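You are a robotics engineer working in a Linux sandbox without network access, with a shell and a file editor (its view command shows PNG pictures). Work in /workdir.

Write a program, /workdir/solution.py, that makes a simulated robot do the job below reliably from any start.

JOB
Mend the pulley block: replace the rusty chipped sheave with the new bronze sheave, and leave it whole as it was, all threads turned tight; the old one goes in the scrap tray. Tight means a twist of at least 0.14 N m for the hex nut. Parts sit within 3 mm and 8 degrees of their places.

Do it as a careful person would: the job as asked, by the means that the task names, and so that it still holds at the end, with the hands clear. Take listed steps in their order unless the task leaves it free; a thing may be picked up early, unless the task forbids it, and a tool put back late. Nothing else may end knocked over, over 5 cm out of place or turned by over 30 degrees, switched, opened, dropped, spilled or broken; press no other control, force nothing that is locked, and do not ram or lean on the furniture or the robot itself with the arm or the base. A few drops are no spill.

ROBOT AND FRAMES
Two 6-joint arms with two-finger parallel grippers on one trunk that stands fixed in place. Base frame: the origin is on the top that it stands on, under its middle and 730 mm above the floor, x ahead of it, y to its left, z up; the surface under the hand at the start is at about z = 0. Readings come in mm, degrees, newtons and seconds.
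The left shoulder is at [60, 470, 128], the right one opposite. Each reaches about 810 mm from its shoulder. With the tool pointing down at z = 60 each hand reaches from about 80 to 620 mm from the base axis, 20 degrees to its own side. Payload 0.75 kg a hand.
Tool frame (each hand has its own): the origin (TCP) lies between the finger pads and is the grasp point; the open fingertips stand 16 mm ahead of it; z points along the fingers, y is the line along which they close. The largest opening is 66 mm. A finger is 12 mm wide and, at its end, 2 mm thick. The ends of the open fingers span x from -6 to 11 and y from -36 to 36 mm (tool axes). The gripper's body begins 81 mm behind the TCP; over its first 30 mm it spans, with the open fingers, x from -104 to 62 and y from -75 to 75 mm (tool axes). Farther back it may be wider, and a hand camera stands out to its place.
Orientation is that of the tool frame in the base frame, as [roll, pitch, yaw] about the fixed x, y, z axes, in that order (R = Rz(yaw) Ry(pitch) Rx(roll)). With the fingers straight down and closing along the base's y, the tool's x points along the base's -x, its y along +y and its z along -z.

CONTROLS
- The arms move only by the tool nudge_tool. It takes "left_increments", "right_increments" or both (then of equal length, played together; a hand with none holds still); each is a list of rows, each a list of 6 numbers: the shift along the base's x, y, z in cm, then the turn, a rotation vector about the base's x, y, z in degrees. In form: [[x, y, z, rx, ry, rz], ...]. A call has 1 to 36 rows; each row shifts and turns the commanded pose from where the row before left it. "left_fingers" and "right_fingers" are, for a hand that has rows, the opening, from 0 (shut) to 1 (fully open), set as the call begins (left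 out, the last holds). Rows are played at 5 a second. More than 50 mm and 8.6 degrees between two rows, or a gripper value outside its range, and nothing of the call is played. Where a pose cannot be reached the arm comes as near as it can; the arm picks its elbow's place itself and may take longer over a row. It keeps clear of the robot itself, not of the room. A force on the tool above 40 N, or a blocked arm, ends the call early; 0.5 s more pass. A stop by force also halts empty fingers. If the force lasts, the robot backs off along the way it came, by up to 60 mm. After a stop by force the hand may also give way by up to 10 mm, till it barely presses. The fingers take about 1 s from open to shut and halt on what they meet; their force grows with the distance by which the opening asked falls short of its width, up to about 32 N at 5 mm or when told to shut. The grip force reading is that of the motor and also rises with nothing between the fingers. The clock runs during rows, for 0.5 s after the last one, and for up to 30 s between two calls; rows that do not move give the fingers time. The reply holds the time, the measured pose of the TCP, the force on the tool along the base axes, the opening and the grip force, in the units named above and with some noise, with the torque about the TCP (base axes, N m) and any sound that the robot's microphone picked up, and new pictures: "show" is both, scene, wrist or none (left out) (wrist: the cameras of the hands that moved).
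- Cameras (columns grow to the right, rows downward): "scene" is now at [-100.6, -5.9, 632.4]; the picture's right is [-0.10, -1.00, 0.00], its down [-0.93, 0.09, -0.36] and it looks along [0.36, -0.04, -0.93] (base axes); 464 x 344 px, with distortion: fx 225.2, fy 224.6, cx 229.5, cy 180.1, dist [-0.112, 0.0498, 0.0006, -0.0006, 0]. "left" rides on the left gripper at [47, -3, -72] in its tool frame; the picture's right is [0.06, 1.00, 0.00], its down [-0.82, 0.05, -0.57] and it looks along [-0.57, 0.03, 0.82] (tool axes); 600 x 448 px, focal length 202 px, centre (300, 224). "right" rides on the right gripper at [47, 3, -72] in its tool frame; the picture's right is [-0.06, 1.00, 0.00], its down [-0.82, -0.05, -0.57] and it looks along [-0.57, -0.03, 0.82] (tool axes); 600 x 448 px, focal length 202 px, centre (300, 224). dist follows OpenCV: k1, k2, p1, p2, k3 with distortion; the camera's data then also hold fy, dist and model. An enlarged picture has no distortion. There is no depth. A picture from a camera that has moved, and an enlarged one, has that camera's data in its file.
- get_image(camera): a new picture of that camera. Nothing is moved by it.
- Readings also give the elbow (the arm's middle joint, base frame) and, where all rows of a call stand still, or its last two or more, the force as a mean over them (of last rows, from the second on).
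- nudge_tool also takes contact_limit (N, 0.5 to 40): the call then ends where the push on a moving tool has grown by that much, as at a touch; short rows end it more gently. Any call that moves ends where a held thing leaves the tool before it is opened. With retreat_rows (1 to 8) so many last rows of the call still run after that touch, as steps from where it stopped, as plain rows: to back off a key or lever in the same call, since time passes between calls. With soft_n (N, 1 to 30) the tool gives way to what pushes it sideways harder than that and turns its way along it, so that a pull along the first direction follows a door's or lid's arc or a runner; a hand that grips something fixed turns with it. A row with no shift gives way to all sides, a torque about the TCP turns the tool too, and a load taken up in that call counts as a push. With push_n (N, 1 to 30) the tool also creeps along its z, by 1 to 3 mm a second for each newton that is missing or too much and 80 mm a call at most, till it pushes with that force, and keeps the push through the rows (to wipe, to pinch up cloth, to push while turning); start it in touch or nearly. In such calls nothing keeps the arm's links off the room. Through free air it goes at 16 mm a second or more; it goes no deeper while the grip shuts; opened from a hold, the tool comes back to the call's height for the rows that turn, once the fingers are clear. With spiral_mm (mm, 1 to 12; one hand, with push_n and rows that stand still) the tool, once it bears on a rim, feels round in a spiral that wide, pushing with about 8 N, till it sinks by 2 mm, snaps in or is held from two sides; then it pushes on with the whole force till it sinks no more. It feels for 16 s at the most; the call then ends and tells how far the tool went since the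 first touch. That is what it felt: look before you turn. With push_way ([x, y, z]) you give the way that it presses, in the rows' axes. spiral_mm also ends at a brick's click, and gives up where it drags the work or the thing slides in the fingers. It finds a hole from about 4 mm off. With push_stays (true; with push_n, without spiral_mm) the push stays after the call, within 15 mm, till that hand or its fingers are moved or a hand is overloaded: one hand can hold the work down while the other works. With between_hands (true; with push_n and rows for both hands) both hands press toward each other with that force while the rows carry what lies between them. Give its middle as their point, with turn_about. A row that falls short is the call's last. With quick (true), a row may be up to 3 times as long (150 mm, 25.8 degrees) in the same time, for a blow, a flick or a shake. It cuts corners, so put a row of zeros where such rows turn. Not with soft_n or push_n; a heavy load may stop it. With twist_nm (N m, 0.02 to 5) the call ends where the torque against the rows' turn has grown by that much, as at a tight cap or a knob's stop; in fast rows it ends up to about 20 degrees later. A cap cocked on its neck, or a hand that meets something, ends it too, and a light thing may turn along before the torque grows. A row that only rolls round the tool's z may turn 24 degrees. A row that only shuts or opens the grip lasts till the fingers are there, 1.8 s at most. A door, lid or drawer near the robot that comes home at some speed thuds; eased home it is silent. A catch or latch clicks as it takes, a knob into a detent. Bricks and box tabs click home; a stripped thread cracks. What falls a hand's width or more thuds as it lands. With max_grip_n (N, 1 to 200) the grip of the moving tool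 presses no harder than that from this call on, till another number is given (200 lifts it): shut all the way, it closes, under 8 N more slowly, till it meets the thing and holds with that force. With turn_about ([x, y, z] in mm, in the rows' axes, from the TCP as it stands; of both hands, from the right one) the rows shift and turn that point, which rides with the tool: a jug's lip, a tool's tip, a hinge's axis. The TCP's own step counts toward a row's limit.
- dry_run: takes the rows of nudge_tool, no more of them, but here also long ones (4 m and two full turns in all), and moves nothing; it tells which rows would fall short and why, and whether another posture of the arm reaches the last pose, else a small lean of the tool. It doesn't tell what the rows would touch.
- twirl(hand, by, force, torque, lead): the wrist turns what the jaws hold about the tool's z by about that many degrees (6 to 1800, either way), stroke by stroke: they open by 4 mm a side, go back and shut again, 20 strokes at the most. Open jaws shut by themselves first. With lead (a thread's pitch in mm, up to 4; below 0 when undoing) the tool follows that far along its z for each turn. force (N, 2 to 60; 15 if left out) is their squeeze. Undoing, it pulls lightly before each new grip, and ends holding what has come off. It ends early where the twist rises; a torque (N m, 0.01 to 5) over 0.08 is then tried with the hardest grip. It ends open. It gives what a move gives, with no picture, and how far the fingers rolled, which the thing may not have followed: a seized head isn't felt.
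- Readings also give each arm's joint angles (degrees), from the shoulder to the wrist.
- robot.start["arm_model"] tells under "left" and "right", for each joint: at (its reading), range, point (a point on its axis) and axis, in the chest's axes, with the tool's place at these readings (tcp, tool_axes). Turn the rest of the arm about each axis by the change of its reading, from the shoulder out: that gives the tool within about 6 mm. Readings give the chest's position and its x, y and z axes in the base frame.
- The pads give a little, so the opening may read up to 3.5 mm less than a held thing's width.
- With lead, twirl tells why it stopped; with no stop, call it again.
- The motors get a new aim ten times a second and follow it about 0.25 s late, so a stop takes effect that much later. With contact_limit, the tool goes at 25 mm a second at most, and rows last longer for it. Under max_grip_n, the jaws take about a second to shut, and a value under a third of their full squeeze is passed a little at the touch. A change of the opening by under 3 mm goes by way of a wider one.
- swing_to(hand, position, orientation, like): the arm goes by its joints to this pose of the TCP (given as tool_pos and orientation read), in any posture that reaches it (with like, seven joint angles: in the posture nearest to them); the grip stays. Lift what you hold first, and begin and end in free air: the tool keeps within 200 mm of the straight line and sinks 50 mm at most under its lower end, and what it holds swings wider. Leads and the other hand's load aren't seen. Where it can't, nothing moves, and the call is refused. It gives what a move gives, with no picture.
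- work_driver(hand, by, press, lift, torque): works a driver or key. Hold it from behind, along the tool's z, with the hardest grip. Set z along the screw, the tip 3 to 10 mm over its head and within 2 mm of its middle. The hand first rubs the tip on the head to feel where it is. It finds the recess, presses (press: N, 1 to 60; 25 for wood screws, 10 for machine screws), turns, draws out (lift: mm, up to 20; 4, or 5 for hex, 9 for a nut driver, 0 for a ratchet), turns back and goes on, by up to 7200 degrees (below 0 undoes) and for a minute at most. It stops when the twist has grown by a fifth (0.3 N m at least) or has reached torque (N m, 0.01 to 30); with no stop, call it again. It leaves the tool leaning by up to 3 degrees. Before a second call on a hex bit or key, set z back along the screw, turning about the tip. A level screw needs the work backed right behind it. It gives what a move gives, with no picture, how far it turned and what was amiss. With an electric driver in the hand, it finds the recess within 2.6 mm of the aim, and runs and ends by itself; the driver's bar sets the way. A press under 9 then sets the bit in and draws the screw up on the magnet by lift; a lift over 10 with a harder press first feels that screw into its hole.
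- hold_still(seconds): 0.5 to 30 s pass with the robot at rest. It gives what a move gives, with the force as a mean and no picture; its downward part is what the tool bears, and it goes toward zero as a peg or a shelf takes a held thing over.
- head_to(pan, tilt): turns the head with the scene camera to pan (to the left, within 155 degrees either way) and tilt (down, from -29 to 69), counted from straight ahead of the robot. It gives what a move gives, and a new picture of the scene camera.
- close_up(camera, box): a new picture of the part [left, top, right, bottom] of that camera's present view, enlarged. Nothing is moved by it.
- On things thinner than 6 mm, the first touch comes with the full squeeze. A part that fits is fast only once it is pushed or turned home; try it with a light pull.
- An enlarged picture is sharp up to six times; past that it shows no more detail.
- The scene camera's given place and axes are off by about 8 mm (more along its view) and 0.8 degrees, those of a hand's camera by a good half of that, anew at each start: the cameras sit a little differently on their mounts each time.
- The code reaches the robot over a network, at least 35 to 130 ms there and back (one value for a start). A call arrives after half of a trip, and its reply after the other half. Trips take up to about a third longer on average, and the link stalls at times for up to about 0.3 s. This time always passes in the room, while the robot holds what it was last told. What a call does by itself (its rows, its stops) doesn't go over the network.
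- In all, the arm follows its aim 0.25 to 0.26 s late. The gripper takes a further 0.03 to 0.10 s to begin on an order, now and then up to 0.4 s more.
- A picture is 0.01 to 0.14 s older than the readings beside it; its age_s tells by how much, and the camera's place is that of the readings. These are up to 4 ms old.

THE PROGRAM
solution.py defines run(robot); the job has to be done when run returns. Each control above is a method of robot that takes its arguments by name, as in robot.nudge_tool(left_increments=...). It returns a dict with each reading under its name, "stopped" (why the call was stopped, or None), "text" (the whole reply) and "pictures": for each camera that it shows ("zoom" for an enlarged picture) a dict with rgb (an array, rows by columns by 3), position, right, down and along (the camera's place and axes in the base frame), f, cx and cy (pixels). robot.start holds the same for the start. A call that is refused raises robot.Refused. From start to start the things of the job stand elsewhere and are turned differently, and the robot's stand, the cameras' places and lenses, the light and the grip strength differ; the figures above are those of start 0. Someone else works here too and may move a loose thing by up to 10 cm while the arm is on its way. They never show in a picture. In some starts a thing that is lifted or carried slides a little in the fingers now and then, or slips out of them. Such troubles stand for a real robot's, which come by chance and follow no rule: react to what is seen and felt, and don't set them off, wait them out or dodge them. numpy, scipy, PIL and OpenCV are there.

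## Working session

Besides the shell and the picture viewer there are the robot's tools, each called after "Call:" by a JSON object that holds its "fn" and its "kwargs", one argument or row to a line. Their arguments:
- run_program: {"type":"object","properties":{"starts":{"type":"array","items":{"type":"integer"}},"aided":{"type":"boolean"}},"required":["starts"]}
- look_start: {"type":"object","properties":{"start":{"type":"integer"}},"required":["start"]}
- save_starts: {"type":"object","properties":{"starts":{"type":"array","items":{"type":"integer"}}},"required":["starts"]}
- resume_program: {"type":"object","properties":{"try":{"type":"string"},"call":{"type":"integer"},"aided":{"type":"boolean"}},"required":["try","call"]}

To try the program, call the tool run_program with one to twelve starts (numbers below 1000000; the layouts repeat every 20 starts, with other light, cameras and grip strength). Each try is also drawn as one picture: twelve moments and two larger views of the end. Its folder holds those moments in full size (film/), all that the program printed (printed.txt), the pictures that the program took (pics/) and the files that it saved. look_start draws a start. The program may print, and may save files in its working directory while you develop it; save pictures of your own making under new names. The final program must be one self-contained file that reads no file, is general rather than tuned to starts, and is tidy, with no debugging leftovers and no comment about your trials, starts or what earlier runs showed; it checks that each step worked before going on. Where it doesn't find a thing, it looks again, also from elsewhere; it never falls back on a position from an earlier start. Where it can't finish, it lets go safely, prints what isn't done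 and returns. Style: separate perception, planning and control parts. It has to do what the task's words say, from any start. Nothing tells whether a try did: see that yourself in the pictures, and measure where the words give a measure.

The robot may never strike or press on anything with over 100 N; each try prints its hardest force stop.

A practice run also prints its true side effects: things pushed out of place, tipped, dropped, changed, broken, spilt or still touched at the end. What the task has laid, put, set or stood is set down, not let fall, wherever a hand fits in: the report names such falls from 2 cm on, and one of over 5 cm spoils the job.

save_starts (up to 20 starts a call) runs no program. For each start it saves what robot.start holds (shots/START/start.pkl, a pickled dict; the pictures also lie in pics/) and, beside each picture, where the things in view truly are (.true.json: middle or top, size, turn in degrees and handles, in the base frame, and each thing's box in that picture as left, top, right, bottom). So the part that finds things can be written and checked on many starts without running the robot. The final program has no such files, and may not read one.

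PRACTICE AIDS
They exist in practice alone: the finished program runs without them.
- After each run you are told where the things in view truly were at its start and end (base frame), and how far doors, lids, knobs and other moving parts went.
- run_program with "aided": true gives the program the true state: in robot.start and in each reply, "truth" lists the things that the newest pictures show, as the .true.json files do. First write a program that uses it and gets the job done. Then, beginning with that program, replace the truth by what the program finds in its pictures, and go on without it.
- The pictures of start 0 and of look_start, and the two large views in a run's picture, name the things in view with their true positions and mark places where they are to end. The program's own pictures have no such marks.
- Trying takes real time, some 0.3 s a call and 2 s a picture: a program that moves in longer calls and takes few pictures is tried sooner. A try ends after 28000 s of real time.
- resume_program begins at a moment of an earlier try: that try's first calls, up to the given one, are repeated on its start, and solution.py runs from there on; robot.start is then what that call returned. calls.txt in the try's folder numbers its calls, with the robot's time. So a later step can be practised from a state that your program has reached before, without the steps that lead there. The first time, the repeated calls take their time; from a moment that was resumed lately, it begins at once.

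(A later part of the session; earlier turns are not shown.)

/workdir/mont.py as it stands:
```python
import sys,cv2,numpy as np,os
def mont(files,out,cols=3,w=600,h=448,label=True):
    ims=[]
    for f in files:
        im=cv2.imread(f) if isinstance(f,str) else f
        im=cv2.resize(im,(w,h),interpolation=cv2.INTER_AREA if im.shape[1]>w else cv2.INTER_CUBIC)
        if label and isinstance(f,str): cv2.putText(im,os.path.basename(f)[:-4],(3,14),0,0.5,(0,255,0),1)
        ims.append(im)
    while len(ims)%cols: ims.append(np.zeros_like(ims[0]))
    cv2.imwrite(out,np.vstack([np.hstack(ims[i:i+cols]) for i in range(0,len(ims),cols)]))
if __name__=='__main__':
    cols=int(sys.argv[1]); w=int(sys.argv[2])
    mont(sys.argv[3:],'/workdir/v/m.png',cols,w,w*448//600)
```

Call:
{"fn": "run_program", "kwargs": {
  "starts": [89,90,91,92,93,94,95,96,97,98,99,100],
  "aided": false
}}

```text
start 89: the program ran to its end; ended at 798 s after 538 calls; force stops 0; side effects: none; picture: runs/039_start89/film.png
truly, at the start (base frame, mm): hook block middle [302.0, -101.0, 26.0], turned -72.0 degrees; new bronze sheave middle [110.0, 154.0, 10.0], turned -43.0 degrees; upper cheek middle [286.0, -57.0, 35.0], turned -72.0 degrees; hex nut middle [272.0, -13.0, 44.0], turned -72.0 degrees; hex nut middle [300.0, -101.0, 44.0], turned -72.0 degrees; scrap top [242.0, -312.0, 4.0], turned -82.0 degrees; spanner middle [258.0, 67.0, 4.0], turned -6.0 degrees; scrap tray middle [242.0, -312.0, 13.0], turned -82.0 degrees; pulley block leaflet middle [582.0, -132.0, 133.0], turned -75.0 degrees
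truly, at the end (base frame, mm): hook block middle [301.0, -100.0, 26.0], turned -73.0 degrees; upper cheek middle [286.0, -56.0, 34.0], turned -73.0 degrees; hex nut middle [273.0, -12.0, 44.0], turned 170.0 degrees; hex nut middle [299.0, -101.0, 44.0], turned -157.0 degrees; rusty chipped sheave middle [246.0, -316.0, 14.0], turned -127.0 degrees; scrap top [242.0, -312.0, 4.0], turned -82.0 degrees; scrap tray middle [242.0, -312.0, 13.0], turned -82.0 degrees; spanner middle [258.0, 67.0, 4.0], turned -6.0 degrees; pulley block leaflet middle [582.0, -132.0, 133.0], turned -75.0 degrees; hank of rope middle [670.0, 330.0, 44.0], turned -78.0 degrees
While trying to screw the second nut tight: the second nut is not seen on its stud.
The pulley block is mended.

start 90: the program ran to its end; ended at 758 s after 502 calls; force stops 0; side effects: none; picture: runs/039_start90/film.png
truly, at the start (base frame, mm): hook block middle [207.0, 92.0, 26.0], turned -92.0 degrees; new bronze sheave middle [316.0, 58.0, 10.0], turned -137.0 degrees; upper cheek middle [207.0, 138.0, 35.0], turned -92.0 degrees; hex nut middle [208.0, 184.0, 44.0], turned -92.0 degrees; hex nut middle [205.0, 92.0, 44.0], turned -92.0 degrees; scrap top [156.0, -143.0, 4.0], turned -78.0 degrees; scrap tray middle [156.0, -143.0, 13.0], turned -78.0 degrees; spanner middle [356.0, 254.0, 4.0], turned -23.0 degrees; pulley block leaflet middle [616.0, 107.0, 133.0], turned -94.0 degrees
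truly, at the end (base frame, mm): hook block middle [208.0, 90.0, 26.0], turned -90.0 degrees; new bronze sheave middle [206.0, 137.0, 17.0], turned -167.0 degrees; upper cheek middle [206.0, 137.0, 34.0], turned -90.0 degrees; hex nut middle [206.0, 183.0, 44.0], turned 158.0 degrees; hex nut middle [206.0, 91.0, 44.0], turned 132.0 degrees; rusty chipped sheave middle [154.0, -145.0, 14.0], turned -36.0 degrees; scrap top [156.0, -143.0, 4.0], turned -78.0 degrees; spanner middle [356.0, 254.0, 4.0], turned -23.0 degrees; scrap tray middle [156.0, -143.0, 13.0], turned -78.0 degrees; pulley block leaflet middle [616.0, 107.0, 133.0], turned -94.0 degrees; hank of rope middle [670.0, 530.0, 44.0], turned -78.0 degrees
The pulley block is mended.

start 91: the program ran to its end; ended at 798 s after 502 calls; force stops 0; side effects: none; picture: runs/039_start91/film.png
truly, at the start (base frame, mm): hook block middle [311.0, -17.0, 26.0], turned -40.0 degrees; new bronze sheave middle [109.0, 208.0, 10.0], turned 139.0 degrees; upper cheek middle [274.0, 12.0, 35.0], turned -40.0 degrees; hex nut middle [239.0, 41.0, 44.0], turned -40.0 degrees; hex nut middle [309.0, -18.0, 44.0], turned -40.0 degrees; rusty chipped sheave middle [274.0, 12.0, 17.0], turned -40.0 degrees; scrap top [240.0, -238.0, 4.0], turned -117.0 degrees; spanner middle [330.0, 195.0, 4.0], turned 29.0 degrees; scrap tray middle [240.0, -238.0, 13.0], turned -117.0 degrees; pulley block leaflet middle [645.0, -64.0, 133.0], turned -98.0 degrees
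truly, at the end (base frame, mm): hook block middle [312.0, -12.0, 26.0], turned -43.0 degrees; upper cheek middle [277.0, 18.0, 35.0], turned -43.0 degrees; hex nut middle [243.0, 51.0, 44.0], turned -123.0 degrees; hex nut middle [310.0, -13.0, 44.0], turned 122.0 degrees; rusty chipped sheave middle [239.0, -242.0, 14.0], turned -74.0 degrees; scrap top [240.0, -238.0, 4.0], turned -117.0 degrees; scrap tray middle [240.0, -238.0, 13.0], turned -117.0 degrees; spanner middle [330.0, 195.0, 4.0], turned 29.0 degrees; hank of rope middle [670.0, 430.0, 44.0], turned -78.0 degrees
While trying to screw the second nut tight: the second nut is not where it was.
The pulley block is mended.

start 92: the program ran to its end; ended at 740 s after 501 calls; force stops 0; side effects: none; picture: runs/039_start92/film.png
truly, at the start (base frame, mm): hook block middle [183.0, -25.0, 26.0], turned -59.0 degrees; new bronze sheave middle [283.0, 248.0, 10.0], turned 114.0 degrees; upper cheek middle [157.0, 14.0, 35.0], turned -59.0 degrees; scrap top [228.0, -217.0, 4.0], turned -88.0 degrees; spanner middle [235.0, 160.0, 4.0], turned -1.0 degrees; scrap tray middle [228.0, -217.0, 13.0], turned -88.0 degrees; pulley block leaflet middle [535.0, -149.0, 133.0], turned -110.0 degrees
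truly, at the end (base frame, mm): hook block middle [179.0, -25.0, 26.0], turned -69.0 degrees; new bronze sheave middle [160.0, 18.0, 17.0], turned 80.0 degrees; upper cheek middle [161.0, 18.0, 34.0], turned -69.0 degrees; rusty chipped sheave middle [233.0, -223.0, 14.0], turned -44.0 degrees; scrap top [228.0, -217.0, 4.0], turned -88.0 degrees; scrap tray middle [228.0, -217.0, 13.0], turned -88.0 degrees; spanner middle [235.0, 160.0, 4.0], turned -1.0 degrees; pulley block leaflet middle [535.0, -149.0, 133.0], turned -110.0 degrees; hank of rope middle [670.0, 430.0, 44.0], turned -78.0 degrees
The pulley block is mended.

start 93: the program ran to its end; ended at 778 s after 505 calls; force stops 0; side effects: none; picture: runs/039_start93/film.png
truly, at the start (base frame, mm): hook block middle [308.0, -82.0, 26.0], turned -42.0 degrees; new bronze sheave middle [55.0, 229.0, 10.0], turned 142.0 degrees; upper cheek middle [272.0, -52.0, 35.0], turned -42.0 degrees; hex nut middle [238.0, -21.0, 44.0], turned -42.0 degrees; hex nut middle [306.0, -83.0, 44.0], turned -42.0 degrees; rusty chipped sheave middle [272.0, -52.0, 17.0], turned -42.0 degrees; scrap top [318.0, -283.0, 4.0], turned -92.0 degrees; scrap tray middle [318.0, -283.0, 13.0], turned -92.0 degrees; spanner middle [359.0, 101.0, 4.0], turned -9.0 degrees; pulley block leaflet middle [617.0, -110.0, 133.0], turned -99.0 degrees
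truly, at the end (base frame, mm): hook block middle [306.0, -84.0, 26.0], turned -42.0 degrees; new bronze sheave middle [270.0, -53.0, 17.0], turned -143.0 degrees; upper cheek middle [270.0, -54.0, 34.0], turned -42.0 degrees; hex nut middle [235.0, -23.0, 44.0], turned -123.0 degrees; hex nut middle [304.0, -85.0, 44.0], turned 121.0 degrees; rusty chipped sheave middle [318.0, -281.0, 14.0], turned -48.0 degrees; scrap top [318.0, -283.0, 4.0], turned -92.0 degrees; scrap tray middle [318.0, -283.0, 13.0], turned -92.0 degrees; spanner middle [359.0, 101.0, 4.0], turned -9.0 degrees; hank of rope middle [670.0, 380.0, 44.0], turned -78.0 degrees; pulley block leaflet middle [617.0, -110.0, 133.0], turned -99.0 degrees
The pulley block is mended.

start 94: the program ran to its end; ended at 761 s after 501 calls; force stops 0; side effects: none; picture: runs/039_start94/film.png
truly, at the start (base frame, mm): hook block middle [178.0, -184.0, 26.0], turned -141.0 degrees; new bronze sheave middle [272.0, 158.0, 10.0], turned -124.0 degrees; upper cheek middle [213.0, -154.0, 35.0], turned -141.0 degrees; rusty chipped sheave middle [213.0, -154.0, 17.0], turned -141.0 degrees; scrap top [390.0, -168.0, 4.0], turned 155.0 degrees; scrap tray middle [390.0, -168.0, 13.0], turned 155.0 degrees; pulley block leaflet middle [628.0, -127.0, 133.0], turned -95.0 degrees; hank of rope middle [720.0, 330.0, 44.0], turned -78.0 degrees
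truly, at the end (base frame, mm): hook block middle [176.0, -187.0, 26.0], turned -141.0 degrees; new bronze sheave middle [211.0, -156.0, 17.0], turned -175.0 degrees; upper cheek middle [211.0, -156.0, 34.0], turned -141.0 degrees; hex nut middle [247.0, -128.0, 44.0], turned 73.0 degrees; hex nut middle [175.0, -185.0, 44.0], turned 111.0 degrees; rusty chipped sheave middle [392.0, -166.0, 14.0], turned -159.0 degrees; scrap top [390.0, -168.0, 4.0], turned 155.0 degrees; scrap tray middle [390.0, -168.0, 13.0], turned 155.0 degrees; spanner middle [389.0, 34.0, 4.0], turned 31.0 degrees; pulley block leaflet middle [628.0, -127.0, 133.0], turned -95.0 degrees; hank of rope middle [720.0, 330.0, 44.0], turned -78.0 degrees
The pulley block is mended.

start 95: the program ran to its end; ended at 747 s after 481 calls; force stops 0; side effects: none; picture: runs/039_start95/film.png
truly, at the start (base frame, mm): hook block middle [173.0, -12.0, 26.0], turned -59.0 degrees; new bronze sheave middle [100.0, 297.0, 10.0], turned 7.0 degrees; upper cheek middle [147.0, 27.0, 35.0], turned -59.0 degrees; scrap top [241.0, -260.0, 4.0], turned -110.0 degrees; pulley block leaflet middle [478.0, -3.0, 133.0], turned -89.0 degrees; spanner middle [197.0, 143.0, 4.0], turned 5.0 degrees; scrap tray middle [241.0, -260.0, 13.0], turned -110.0 degrees
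truly, at the end (base frame, mm): hook block middle [171.0, -13.0, 26.0], turned -60.0 degrees; upper cheek middle [146.0, 27.0, 34.0], turned -60.0 degrees; rusty chipped sheave middle [242.0, -263.0, 14.0], turned -65.0 degrees; scrap top [241.0, -260.0, 4.0], turned -110.0 degrees; scrap tray middle [241.0, -260.0, 13.0], turned -110.0 degrees; spanner middle [197.0, 143.0, 4.0], turned 5.0 degrees; hank of rope middle [620.0, 430.0, 44.0], turned -78.0 degrees; pulley block leaflet middle [478.0, -3.0, 133.0], turned -89.0 degrees
The pulley block is mended.

start 96: the program ran to its end; ended at 727 s after 467 calls; force stops 0; side effects: none; picture: runs/039_start96/film.png
truly, at the start (base frame, mm): hook block middle [252.0, 43.0, 26.0], turned -124.0 degrees; new bronze sheave middle [287.0, 393.0, 10.0], turned -153.0 degrees; upper cheek middle [276.0, 82.0, 35.0], turned -124.0 degrees; hex nut middle [302.0, 121.0, 44.0], turned -124.0 degrees; hex nut middle [251.0, 44.0, 44.0], turned -124.0 degrees; scrap top [274.0, -199.0, 4.0], turned -60.0 degrees; scrap tray middle [274.0, -199.0, 13.0], turned -60.0 degrees; spanner middle [278.0, 224.0, 4.0], turned -15.0 degrees; pulley block leaflet middle [570.0, -79.0, 133.0], turned -86.0 degrees
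truly, at the end (base frame, mm): hook block middle [250.0, 45.0, 26.0], turned -128.0 degrees; new bronze sheave middle [277.0, 82.0, 17.0], turned 87.0 degrees; upper cheek middle [278.0, 83.0, 34.0], turned -128.0 degrees; hex nut middle [305.0, 119.0, 44.0], turned -120.0 degrees; hex nut middle [249.0, 46.0, 44.0], turned 93.0 degrees; rusty chipped sheave middle [279.0, -200.0, 14.0], turned -160.0 degrees; scrap top [275.0, -199.0, 4.0], turned -60.0 degrees; spanner middle [278.0, 224.0, 4.0], turned -15.0 degrees; scrap tray middle [275.0, -199.0, 13.0], turned -60.0 degrees; hank of rope middle [620.0, 480.0, 44.0], turned -78.0 degrees; pulley block leaflet middle [570.0, -79.0, 133.0], turned -86.0 degrees
The pulley block is mended.

start 97: the program ran to its end; ended at 729 s after 476 calls; force stops 0; side effects: none; picture: runs/039_start97/film.png
truly, at the start (base frame, mm): hook block middle [147.0, -119.0, 26.0], turned -98.0 degrees; new bronze sheave middle [218.0, 246.0, 10.0], turned 88.0 degrees; upper cheek middle [152.0, -73.0, 35.0], turned -98.0 degrees; hex nut middle [159.0, -28.0, 44.0], turned -98.0 degrees; rusty chipped sheave middle [152.0, -73.0, 17.0], turned -98.0 degrees; scrap top [304.0, -258.0, 4.0], turned -94.0 degrees; spanner middle [415.0, 25.0, 4.0], turned -16.0 degrees; scrap tray middle [304.0, -258.0, 13.0], turned -94.0 degrees; pulley block leaflet middle [686.0, -100.0, 133.0], turned -90.0 degrees
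truly, at the end (base frame, mm): hook block middle [145.0, -123.0, 26.0], turned -101.0 degrees; new bronze sheave middle [152.0, -76.0, 17.0], turned 45.0 degrees; upper cheek middle [152.0, -77.0, 34.0], turned -101.0 degrees; hex nut middle [143.0, -122.0, 44.0], turned 179.0 degrees; rusty chipped sheave middle [303.0, -260.0, 14.0], turned -139.0 degrees; scrap top [304.0, -258.0, 4.0], turned -94.0 degrees; scrap tray middle [304.0, -258.0, 13.0], turned -94.0 degrees
The pulley block is mended.

start 98: the program ran to its end; ended at 740 s after 486 calls; force stops 0; side effects: none; picture: runs/039_start98/film.png
truly, at the start (base frame, mm): hook block middle [372.0, -15.0, 26.0], turned -81.0 degrees; new bronze sheave middle [91.0, 70.0, 10.0], turned -7.0 degrees; upper cheek middle [363.0, 31.0, 35.0], turned -81.0 degrees; hex nut middle [356.0, 76.0, 44.0], turned -81.0 degrees; hex nut middle [370.0, -14.0, 44.0], turned -81.0 degrees; rusty chipped sheave middle [363.0, 31.0, 17.0], turned -81.0 degrees; scrap top [185.0, -58.0, 4.0], turned -70.0 degrees; spanner middle [238.0, 228.0, 4.0], turned -13.0 degrees; scrap tray middle [185.0, -58.0, 13.0], turned -70.0 degrees; pulley block leaflet middle [613.0, 56.0, 133.0], turned -109.0 degrees
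truly, at the end (base frame, mm): hook block middle [369.0, -16.0, 26.0], turned -87.0 degrees; new bronze sheave middle [365.0, 30.0, 17.0], turned -7.0 degrees; upper cheek middle [365.0, 29.0, 34.0], turned -87.0 degrees; hex nut middle [362.0, 76.0, 44.0], turned 162.0 degrees; hex nut middle [367.0, -16.0, 44.0], turned -165.0 degrees; rusty chipped sheave middle [188.0, -58.0, 14.0], turned -115.0 degrees; scrap top [185.0, -58.0, 4.0], turned -70.0 degrees; spanner middle [238.0, 228.0, 4.0], turned -13.0 degrees; scrap tray middle [185.0, -58.0, 13.0], turned -70.0 degrees
While trying to put on the upper cheek: the upper cheek is not where it was.
The pulley block is mended.

start 99: the program ran to its end; ended at 771 s after 507 calls; force stops 0; side effects: none; picture: runs/039_start99/film.png
truly, at the start (base frame, mm): hook block middle [308.0, -54.0, 26.0], turned -51.0 degrees; new bronze sheave middle [95.0, 61.0, 10.0], turned -60.0 degrees; upper cheek middle [277.0, -18.0, 35.0], turned -51.0 degrees; hex nut middle [248.0, 18.0, 44.0], turned -51.0 degrees; hex nut middle [306.0, -54.0, 44.0], turned -51.0 degrees; scrap top [281.0, -298.0, 4.0], turned -106.0 degrees; spanner middle [301.0, 91.0, 4.0], turned -1.0 degrees; scrap tray middle [281.0, -298.0, 13.0], turned -106.0 degrees; pulley block leaflet middle [579.0, -14.0, 133.0], turned -79.0 degrees
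truly, at the end (base frame, mm): hook block middle [302.0, -58.0, 26.0], turned -60.0 degrees; upper cheek middle [278.0, -17.0, 35.0], turned -60.0 degrees; hex nut middle [255.0, 22.0, 44.0], turned -139.0 degrees; hex nut middle [301.0, -58.0, 44.0], turned 102.0 degrees; rusty chipped sheave middle [279.0, -297.0, 14.0], turned -64.0 degrees; scrap top [281.0, -298.0, 4.0], turned -106.0 degrees; scrap tray middle [281.0, -298.0, 13.0], turned -106.0 degrees; spanner middle [301.0, 91.0, 4.0], turned -1.0 degrees; hank of rope middle [670.0, 380.0, 44.0], turned -78.0 degrees
While trying to put on the upper cheek: the upper cheek has moved.
The pulley block is mended.

start 100: the program ran to its end; ended at 803 s after 555 calls; force stops 0; side effects: none; picture: runs/039_start100/film.png
truly, at the start (base frame, mm): hook block middle [125.0, 39.0, 26.0], turned -77.0 degrees; new bronze sheave middle [305.0, -16.0, 10.0], turned -66.0 degrees; upper cheek middle [112.0, 84.0, 35.0], turned -77.0 degrees; scrap top [190.0, -181.0, 4.0], turned -59.0 degrees; spanner middle [336.0, 217.0, 4.0], turned -6.0 degrees; pulley block leaflet middle [552.0, 92.0, 133.0], turned -89.0 degrees; scrap tray middle [190.0, -181.0, 13.0], turned -59.0 degrees; hank of rope middle [620.0, 480.0, 44.0], turned -78.0 degrees
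truly, at the end (base frame, mm): hook block middle [125.0, 40.0, 26.0], turned -78.0 degrees; new bronze sheave middle [114.0, 85.0, 17.0], turned -84.0 degrees; upper cheek middle [113.0, 85.0, 34.0], turned -78.0 degrees; rusty chipped sheave middle [192.0, -183.0, 14.0], turned -105.0 degrees; scrap top [190.0, -181.0, 4.0], turned -59.0 degrees; spanner middle [336.0, 217.0, 4.0], turned -6.0 degrees; scrap tray middle [190.0, -181.0, 13.0], turned -59.0 degrees; hank of rope middle [620.0, 480.0, 44.0], turned -78.0 degrees; pulley block leaflet middle [552.0, 92.0, 133.0], turned -89.0 degrees
While trying to put on the upper cheek: the upper cheek is not where it was.
The pulley block is mended.
```

```bash
cd /workdir && dev/ends.sh '039*'; cat dev/ends.sh; ls runs/039_start89 runs/039_start89/film; tail -60 runs/039_start89/calls.txt | cut -c1-220
```

```text
#!/bin/bash
# ends.sh pattern : the last scene close-up of the block in each run
cd /workdir; python3 - "$1" <<'P'
import sys,glob,cv2
from mont import mont
ims=[]
for d in sorted(glob.glob('runs/'+sys.argv[1])):
    fs=sorted(glob.glob(d+'/pics/*.png'),key=lambda f:int(f.split('/')[-1].split('_')[0]))
    i=max(k for k,f in enumerate(fs) if f.endswith('_scene.png'))
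    im=cv2.resize(cv2.imread(fs[i+1]),(448,448)); im=cv2.convertScaleAbs(im,alpha=1.4)[50:398,30:418].copy()
    cv2.putText(im,d.split('_')[-1],(5,25),0,0.8,(0,255,0),2); ims.append(im)
mont(ims,'v/m.png',4,330,296)
P
runs/039_start89:
calls.txt
film
film.png
pics
printed.txt
solution.py

runs/039_start89/film:
00_0s.png
01_34s.png
02_84s.png
03_125s.png
04_168s.png
05_262s.png
06_331s.png
07_477s.png
08_564s.png
09_635s.png
10_751s.png
11_798s.png
479 700.7 s close_up
480 702.1 s nudge_tool
481 705.9 s nudge_tool
482 706.9 s nudge_tool
483 710.2 s nudge_tool
484 710.3 s close_up
485 710.5 s close_up
486 711.6 s nudge_tool
487 713.4 s nudge_tool
488 715.2 s nudge_tool
489 716.4 s nudge_tool
490 719.6 s nudge_tool
491 720.6 s nudge_tool
492 723.8 s nudge_tool
493 724.0 s close_up
494 724.3 s close_up
495 725.4 s nudge_tool
496 738.8 s nudge_tool
497 745.5 s nudge_tool
498 746.5 s nudge_tool
499 749.7 s nudge_tool
500 749.8 s close_up
501 750.1 s close_up
502 751.2 s nudge_tool
503 757.7 s nudge_tool
504 758.5 s swing_to
505 759.4 s nudge_tool
506 759.5 s close_up
507 759.8 s close_up
508 760.8 s nudge_tool
509 763.6 s nudge_tool
510 765.3 s nudge_tool
511 766.1 s swing_to
512 767.1 s nudge_tool
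513 767.2 s close_up
514 767.4 s close_up
515 768.5 s nudge_tool
516 770.3 s nudge_tool
517 772.1 s nudge_tool
518 773.3 s nudge_tool
519 776.1 s nudge_tool
520 777.2 s nudge_tool
521 778.0 s swing_to
522 779.0 s nudge_tool
523 779.1 s close_up
524 779.4 s close_up
525 780.8 s nudge_tool
526 782.6 s nudge_tool
527 784.4 s nudge_tool
528 786.2 s nudge_tool
529 787.4 s nudge_tool
530 788.2 s nudge_tool
531 789.4 s nudge_tool
532 791.1 s nudge_tool
533 792.5 s nudge_tool
534 795.9 s nudge_tool
535 797.0 s head_to
536 797.2 s close_up
537 797.6 s close_up
538 797.7 s close_up
```

View /workdir/v/m.png

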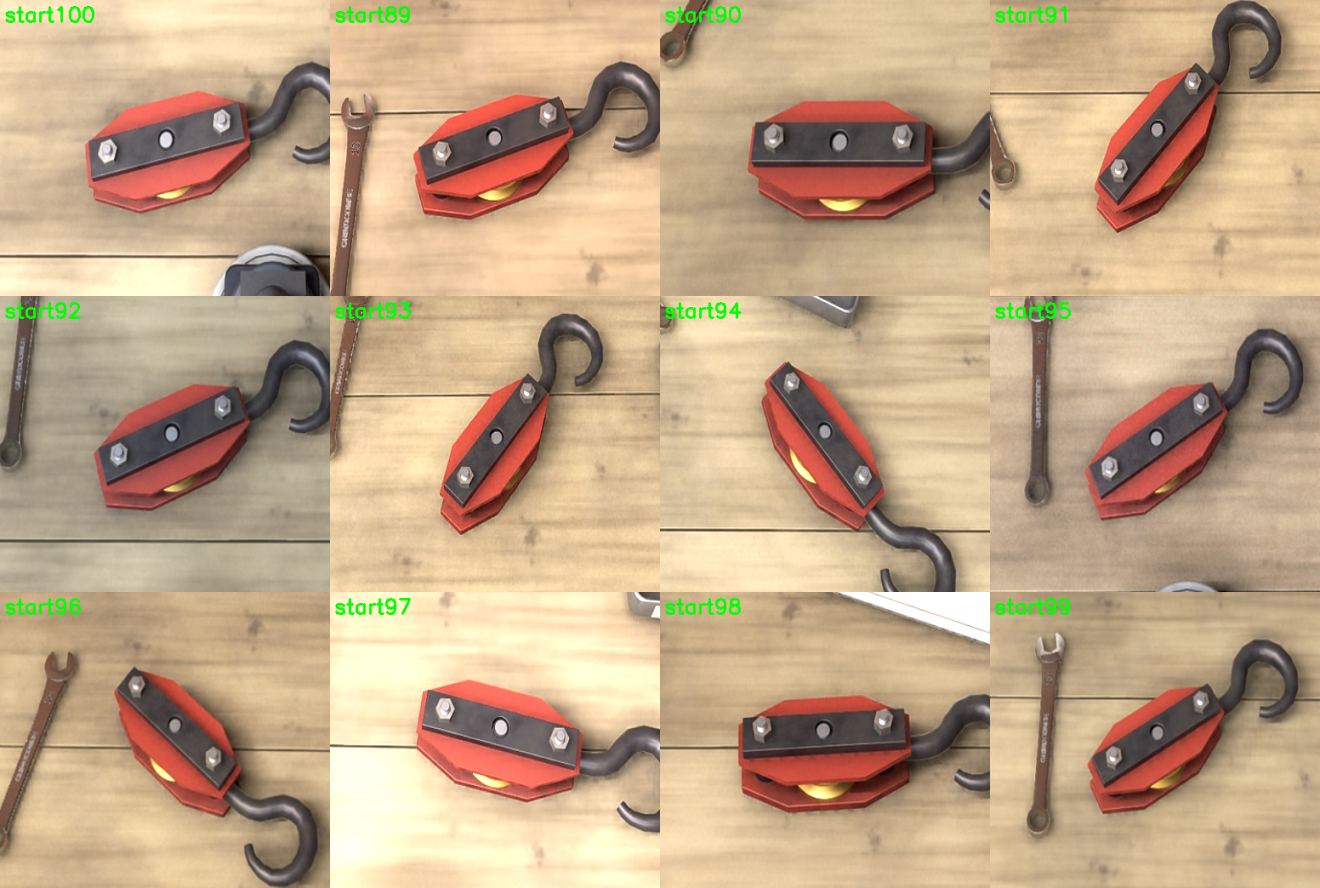

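View /workdir/runs/039_start92/film.png

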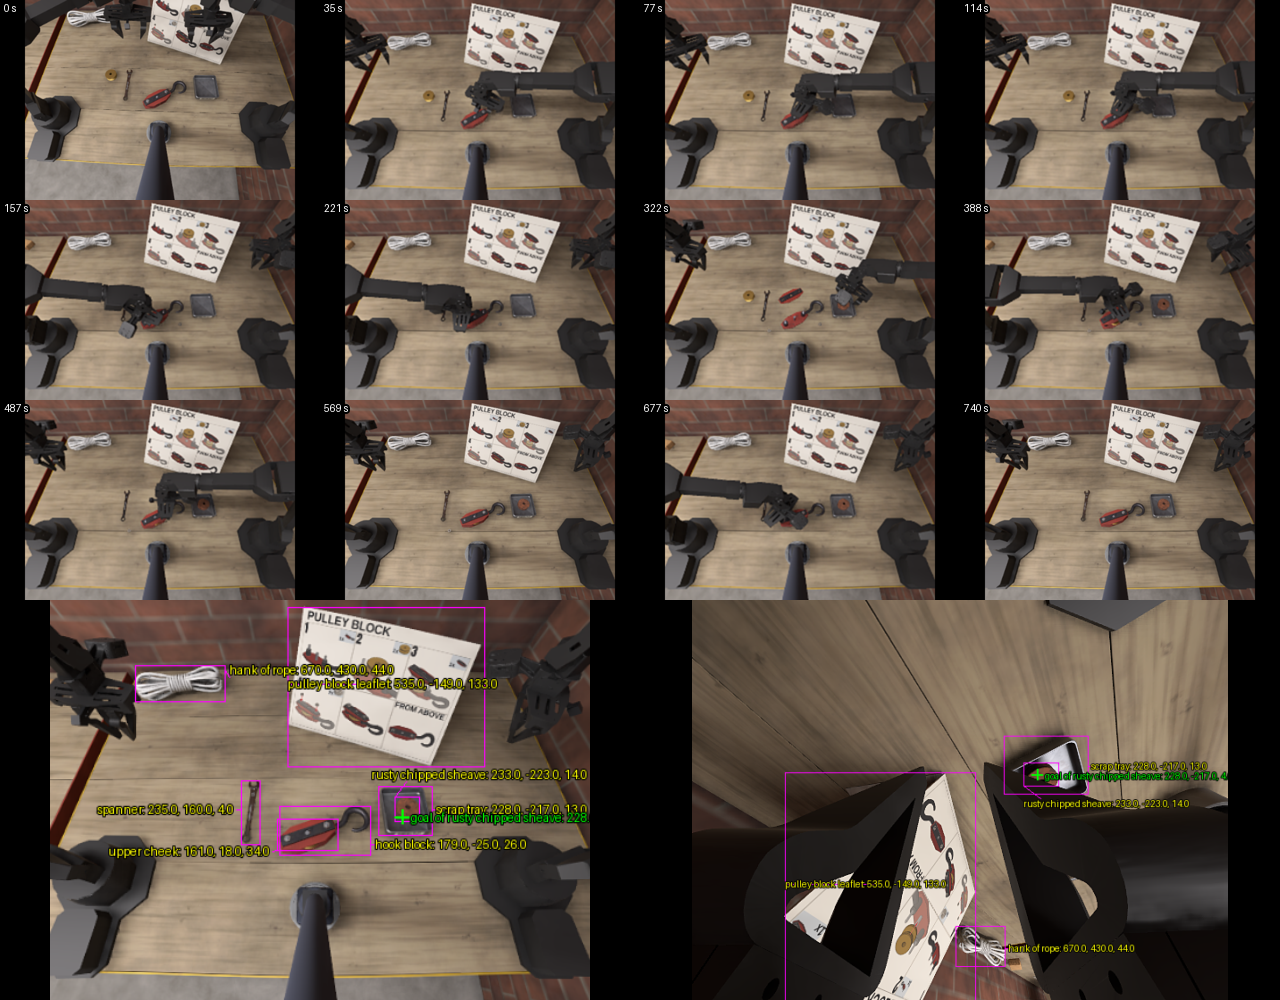

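```bash
cd /workdir && for s in 89 91 98 99 100; do echo == $s; ls runs/039_start$s/pics | grep scene.png | sort -n | tr '\n' ' '; echo; grep head_to runs/039_start$s/calls.txt | tr '\n' ';'; echo; done; ls runs/039_start89/pics | sort -n | tail -50 | tr '\n' ' '; cat mont.py
```

```text
== 89
000_scene.png 006_scene.png 105_scene.png 184_scene.png 207_scene.png 230_scene.png 234_scene.png 267_scene.png 295_scene.png 324_scene.png 452_scene.png 505_scene.png 583_scene.png 
5 9.0 s head_to;85 133.1 s head_to;154 246.3 s head_to;175 278.0 s head_to;197 312.2 s head_to;201 314.5 s head_to;232 353.6 s head_to;259 391.1 s head_to;287 428.4 s head_to;409 602.8 s head_to;460 677.6 s head_to;535 797.0 s head_to;
== 91
000_scene.png 006_scene.png 102_scene.png 192_scene.png 214_scene.png 239_scene.png 243_scene.png 274_scene.png 304_scene.png 419_scene.png 431_scene.png 546_scene.png 
5 9.1 s head_to;83 138.4 s head_to;162 266.9 s head_to;182 298.5 s head_to;205 336.3 s head_to;209 338.7 s head_to;238 381.5 s head_to;267 423.5 s head_to;376 605.7 s head_to;388 622.0 s head_to;499 797.3 s head_to;
== 98
000_scene.png 006_scene.png 105_scene.png 195_scene.png 218_scene.png 242_scene.png 246_scene.png 272_scene.png 284_scene.png 312_scene.png 433_scene.png 529_scene.png 
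5 9.1 s head_to;85 135.6 s head_to;164 261.0 s head_to;185 293.5 s head_to;207 329.4 s head_to;211 331.4 s head_to;236 366.7 s head_to;248 381.1 s head_to;275 417.2 s head_to;390 598.8 s head_to;483 739.1 s head_to;
== 99
000_scene.png 006_scene.png 110_scene.png 199_scene.png 221_scene.png 248_scene.png 252_scene.png 278_scene.png 285_scene.png 326_scene.png 437_scene.png 549_scene.png 
5 9.1 s head_to;90 144.4 s head_to;169 266.8 s head_to;190 298.2 s head_to;215 337.8 s head_to;219 340.1 s head_to;244 376.6 s head_to;251 385.8 s head_to;290 437.6 s head_to;396 599.5 s head_to;504 770.4 s head_to;
== 100
000_scene.png 006_scene.png 135_scene.png 208_scene.png 229_scene.png 267_scene.png 271_scene.png 306_scene.png 319_scene.png 347_scene.png 482_scene.png 599_scene.png 
5 8.9 s head_to;112 157.3 s head_to;177 264.5 s head_to;197 294.7 s head_to;233 350.2 s head_to;237 352.3 s head_to;270 399.0 s head_to;283 415.9 s head_to;310 452.1 s head_to;439 638.7 s head_to;552 802.4 s head_to;
509_zoom.json 509_zoom.png 511_zoom.json 511_zoom.png 513_zoom.json 513_zoom.png 515_zoom.json 515_zoom.png 517_zoom.json 517_zoom.png 519_zoom.json 519_zoom.png 521_zoom.json 521_zoom.png 522_zoom.json 522_zoom.png 524_zoom.json 524_zoom.png 529_zoom.json 529_zoom.png 530_zoom.json 530_zoom.png 539_zoom.json 539_zoom.png 540_zoom.json 540_zoom.png 546_zoom.json 546_zoom.png 547_zoom.json 547_zoom.png 553_zoom.json 553_zoom.png 554_zoom.json 554_zoom.png 560_zoom.json 560_zoom.png 561_zoom.json 561_zoom.png 570_zoom.json 570_zoom.png 571_zoom.json 571_zoom.png 583_scene.json 583_scene.png 584_zoom.json 584_zoom.png 585_zoom.json 585_zoom.png 586_zoom.json 586_zoom.png import sys,cv2,numpy as np,os
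def mont(files,out,cols=3,w=600,h=448,label=True):
    ims=[]
    for f in files:
        im=cv2.imread(f) if isinstance(f,str) else f
        im=cv2.resize(im,(w,h),interpolation=cv2.INTER_AREA if im.shape[1]>w else cv2.INTER_CUBIC)
        if label and isinstance(f,str): cv2.putText(im,os.path.basename(f)[:-4],(3,14),0,0.5,(0,255,0),1)
        ims.append(im)
    while len(ims)%cols: ims.append(np.zeros_like(ims[0]))
    cv2.imwrite(out,np.vstack([np.hstack(ims[i:i+cols]) for i in range(0,len(ims),cols)]))
if __name__=='__main__':
    cols=int(sys.argv[1]); w=int(sys.argv[2])
    mont(sys.argv[3:],'/workdir/v/m.png',cols,w,w*448//600)
```

```bash
cd /workdir && python3 - <<'P'
import cv2,glob
from mont import mont
ims=[]
for s,a,b in ((91,419,431),(98,272,284),(99,278,285),(100,306,319)):
    for n in a,b:
        im=cv2.imread(f'runs/039_start{s}/pics/{n}_scene.png')[90:320,90:390].copy()
        im=cv2.resize(im,(450,345),interpolation=cv2.INTER_CUBIC); cv2.putText(im,f'{s}:{n}',(5,20),0,0.7,(0,255,0),2); ims.append(im)
mont(ims,'v/m.png',4,400,306)
fs=[f for f in sorted(glob.glob('runs/039_start89/pics/*.png')) if 480<int(f.split('/')[-1][:3])<526]
print(fs)
mont(fs[-20:],'v/m2.png',5,300,260)
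P
sed -n 440,462p runs/039_start89/calls.txt
```

```text
['runs/039_start89/pics/482_zoom.png', 'runs/039_start89/pics/483_zoom.png', 'runs/039_start89/pics/499_zoom.png', 'runs/039_start89/pics/500_zoom.png', 'runs/039_start89/pics/505_scene.png', 'runs/039_start89/pics/506_zoom.png', 'runs/039_start89/pics/508_zoom.png', 'runs/039_start89/pics/509_zoom.png', 'runs/039_start89/pics/511_zoom.png', 'runs/039_start89/pics/513_zoom.png', 'runs/039_start89/pics/515_zoom.png', 'runs/039_start89/pics/517_zoom.png', 'runs/039_start89/pics/519_zoom.png', 'runs/039_start89/pics/521_zoom.png', 'runs/039_start89/pics/522_zoom.png', 'runs/039_start89/pics/524_zoom.png']
440 641.6 s nudge_tool
441 643.4 s nudge_tool
442 644.6 s nudge_tool
443 648.0 s nudge_tool
444 649.0 s nudge_tool
445 652.2 s nudge_tool
446 653.2 s nudge_tool
447 656.6 s nudge_tool
448 657.6 s nudge_tool
449 660.8 s nudge_tool
450 661.7 s nudge_tool
451 665.1 s nudge_tool
452 666.1 s nudge_tool
453 669.3 s nudge_tool
454 669.4 s close_up
455 669.7 s close_up
456 670.5 s nudge_tool
457 671.5 s nudge_tool
458 673.1 s nudge_tool
459 676.6 s nudge_tool
460 677.6 s head_to
461 677.8 s close_up
462 681.5 s nudge_tool
```

View /workdir/v/m.png

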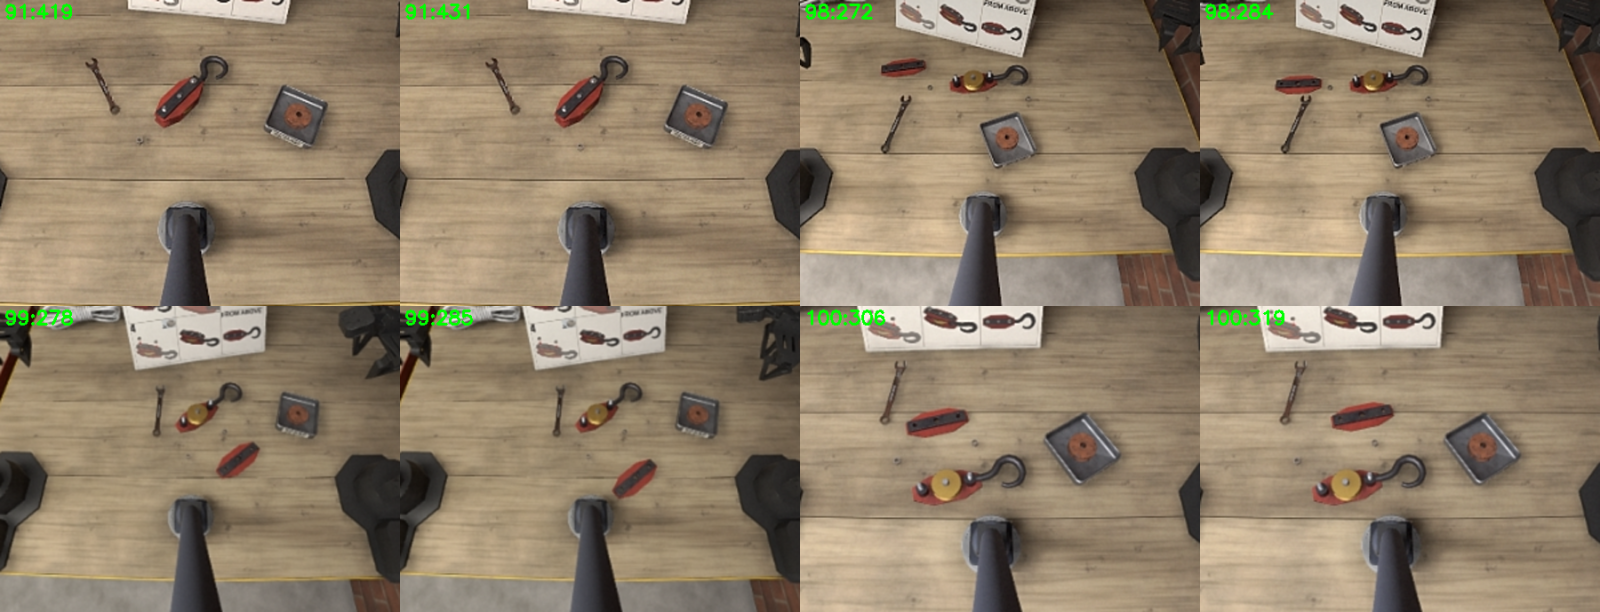

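View /workdir/v/m2.png

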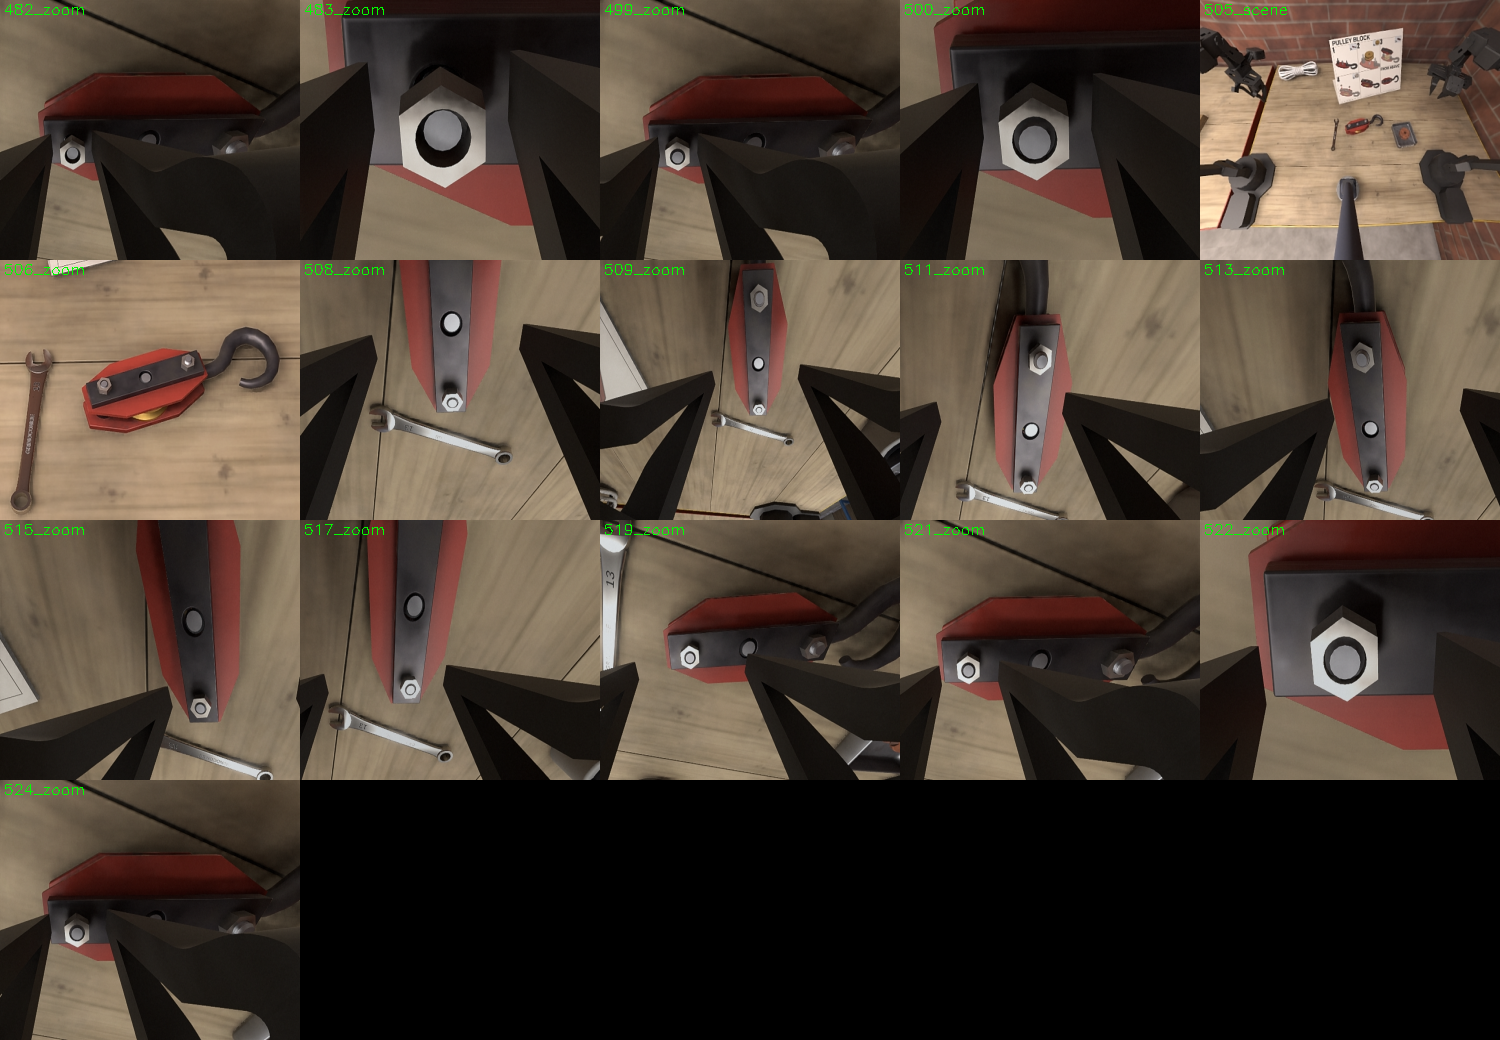

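```bash
cd /workdir && cmp solution.py runs/039_start100/solution.py && echo same file; grep -nE "open\(|imwrite|pickle|truth|np\.load|np\.save" solution.py; python3 - <<'P'
import glob
for d in sorted(glob.glob('runs/039*')):
    L=[l.split() for l in open(d+'/calls.txt') if l[0].isdigit()]
    seg=[0]
    for l in L:
        if l[3]=='head_to': seg.append(0)
        elif l[3]=='swing_to': seg[-1]+=1
    print(d, 'stopped turns per step:', [n for n in seg[1:] if n])
P
grep -h -i "twist\|torque" runs/038_start20190/out.txt | cut -c1-240 | tail -8
```

```text
same file
runs/039_start100 stopped turns per step: [2, 3]
runs/039_start89 stopped turns per step: [4, 3]
runs/039_start90 stopped turns per step: [3, 3]
runs/039_start91 stopped turns per step: [3, 2]
runs/039_start92 stopped turns per step: [4, 4]
runs/039_start93 stopped turns per step: [3, 3]
runs/039_start94 stopped turns per step: [3, 3]
runs/039_start95 stopped turns per step: [4, 3]
runs/039_start96 stopped turns per step: [3, 3]
runs/039_start97 stopped turns per step: [3, 3]
runs/039_start98 stopped turns per step: [2, 3]
runs/039_start99 stopped turns per step: [2, 3]
   [360] nudge_tool t=551.8: stopped in row 31 (left hand): the torque grew by the amount asked
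   [367] nudge_tool t=558.9: stopped in row 4 (left hand): the torque grew by the amount asked
   [386] nudge_tool t=579.8: stopped in row 3 (left hand): the torque grew by the amount asked
   [463] nudge_tool t=698.9: stopped in row 20 (left hand): the torque grew by the amount asked
   [470] nudge_tool t=706.1: stopped in row 4 (left hand): the torque grew by the amount asked
   [478] nudge_tool t=713.1: stopped in row 3 (left hand): the torque grew by the amount asked
```

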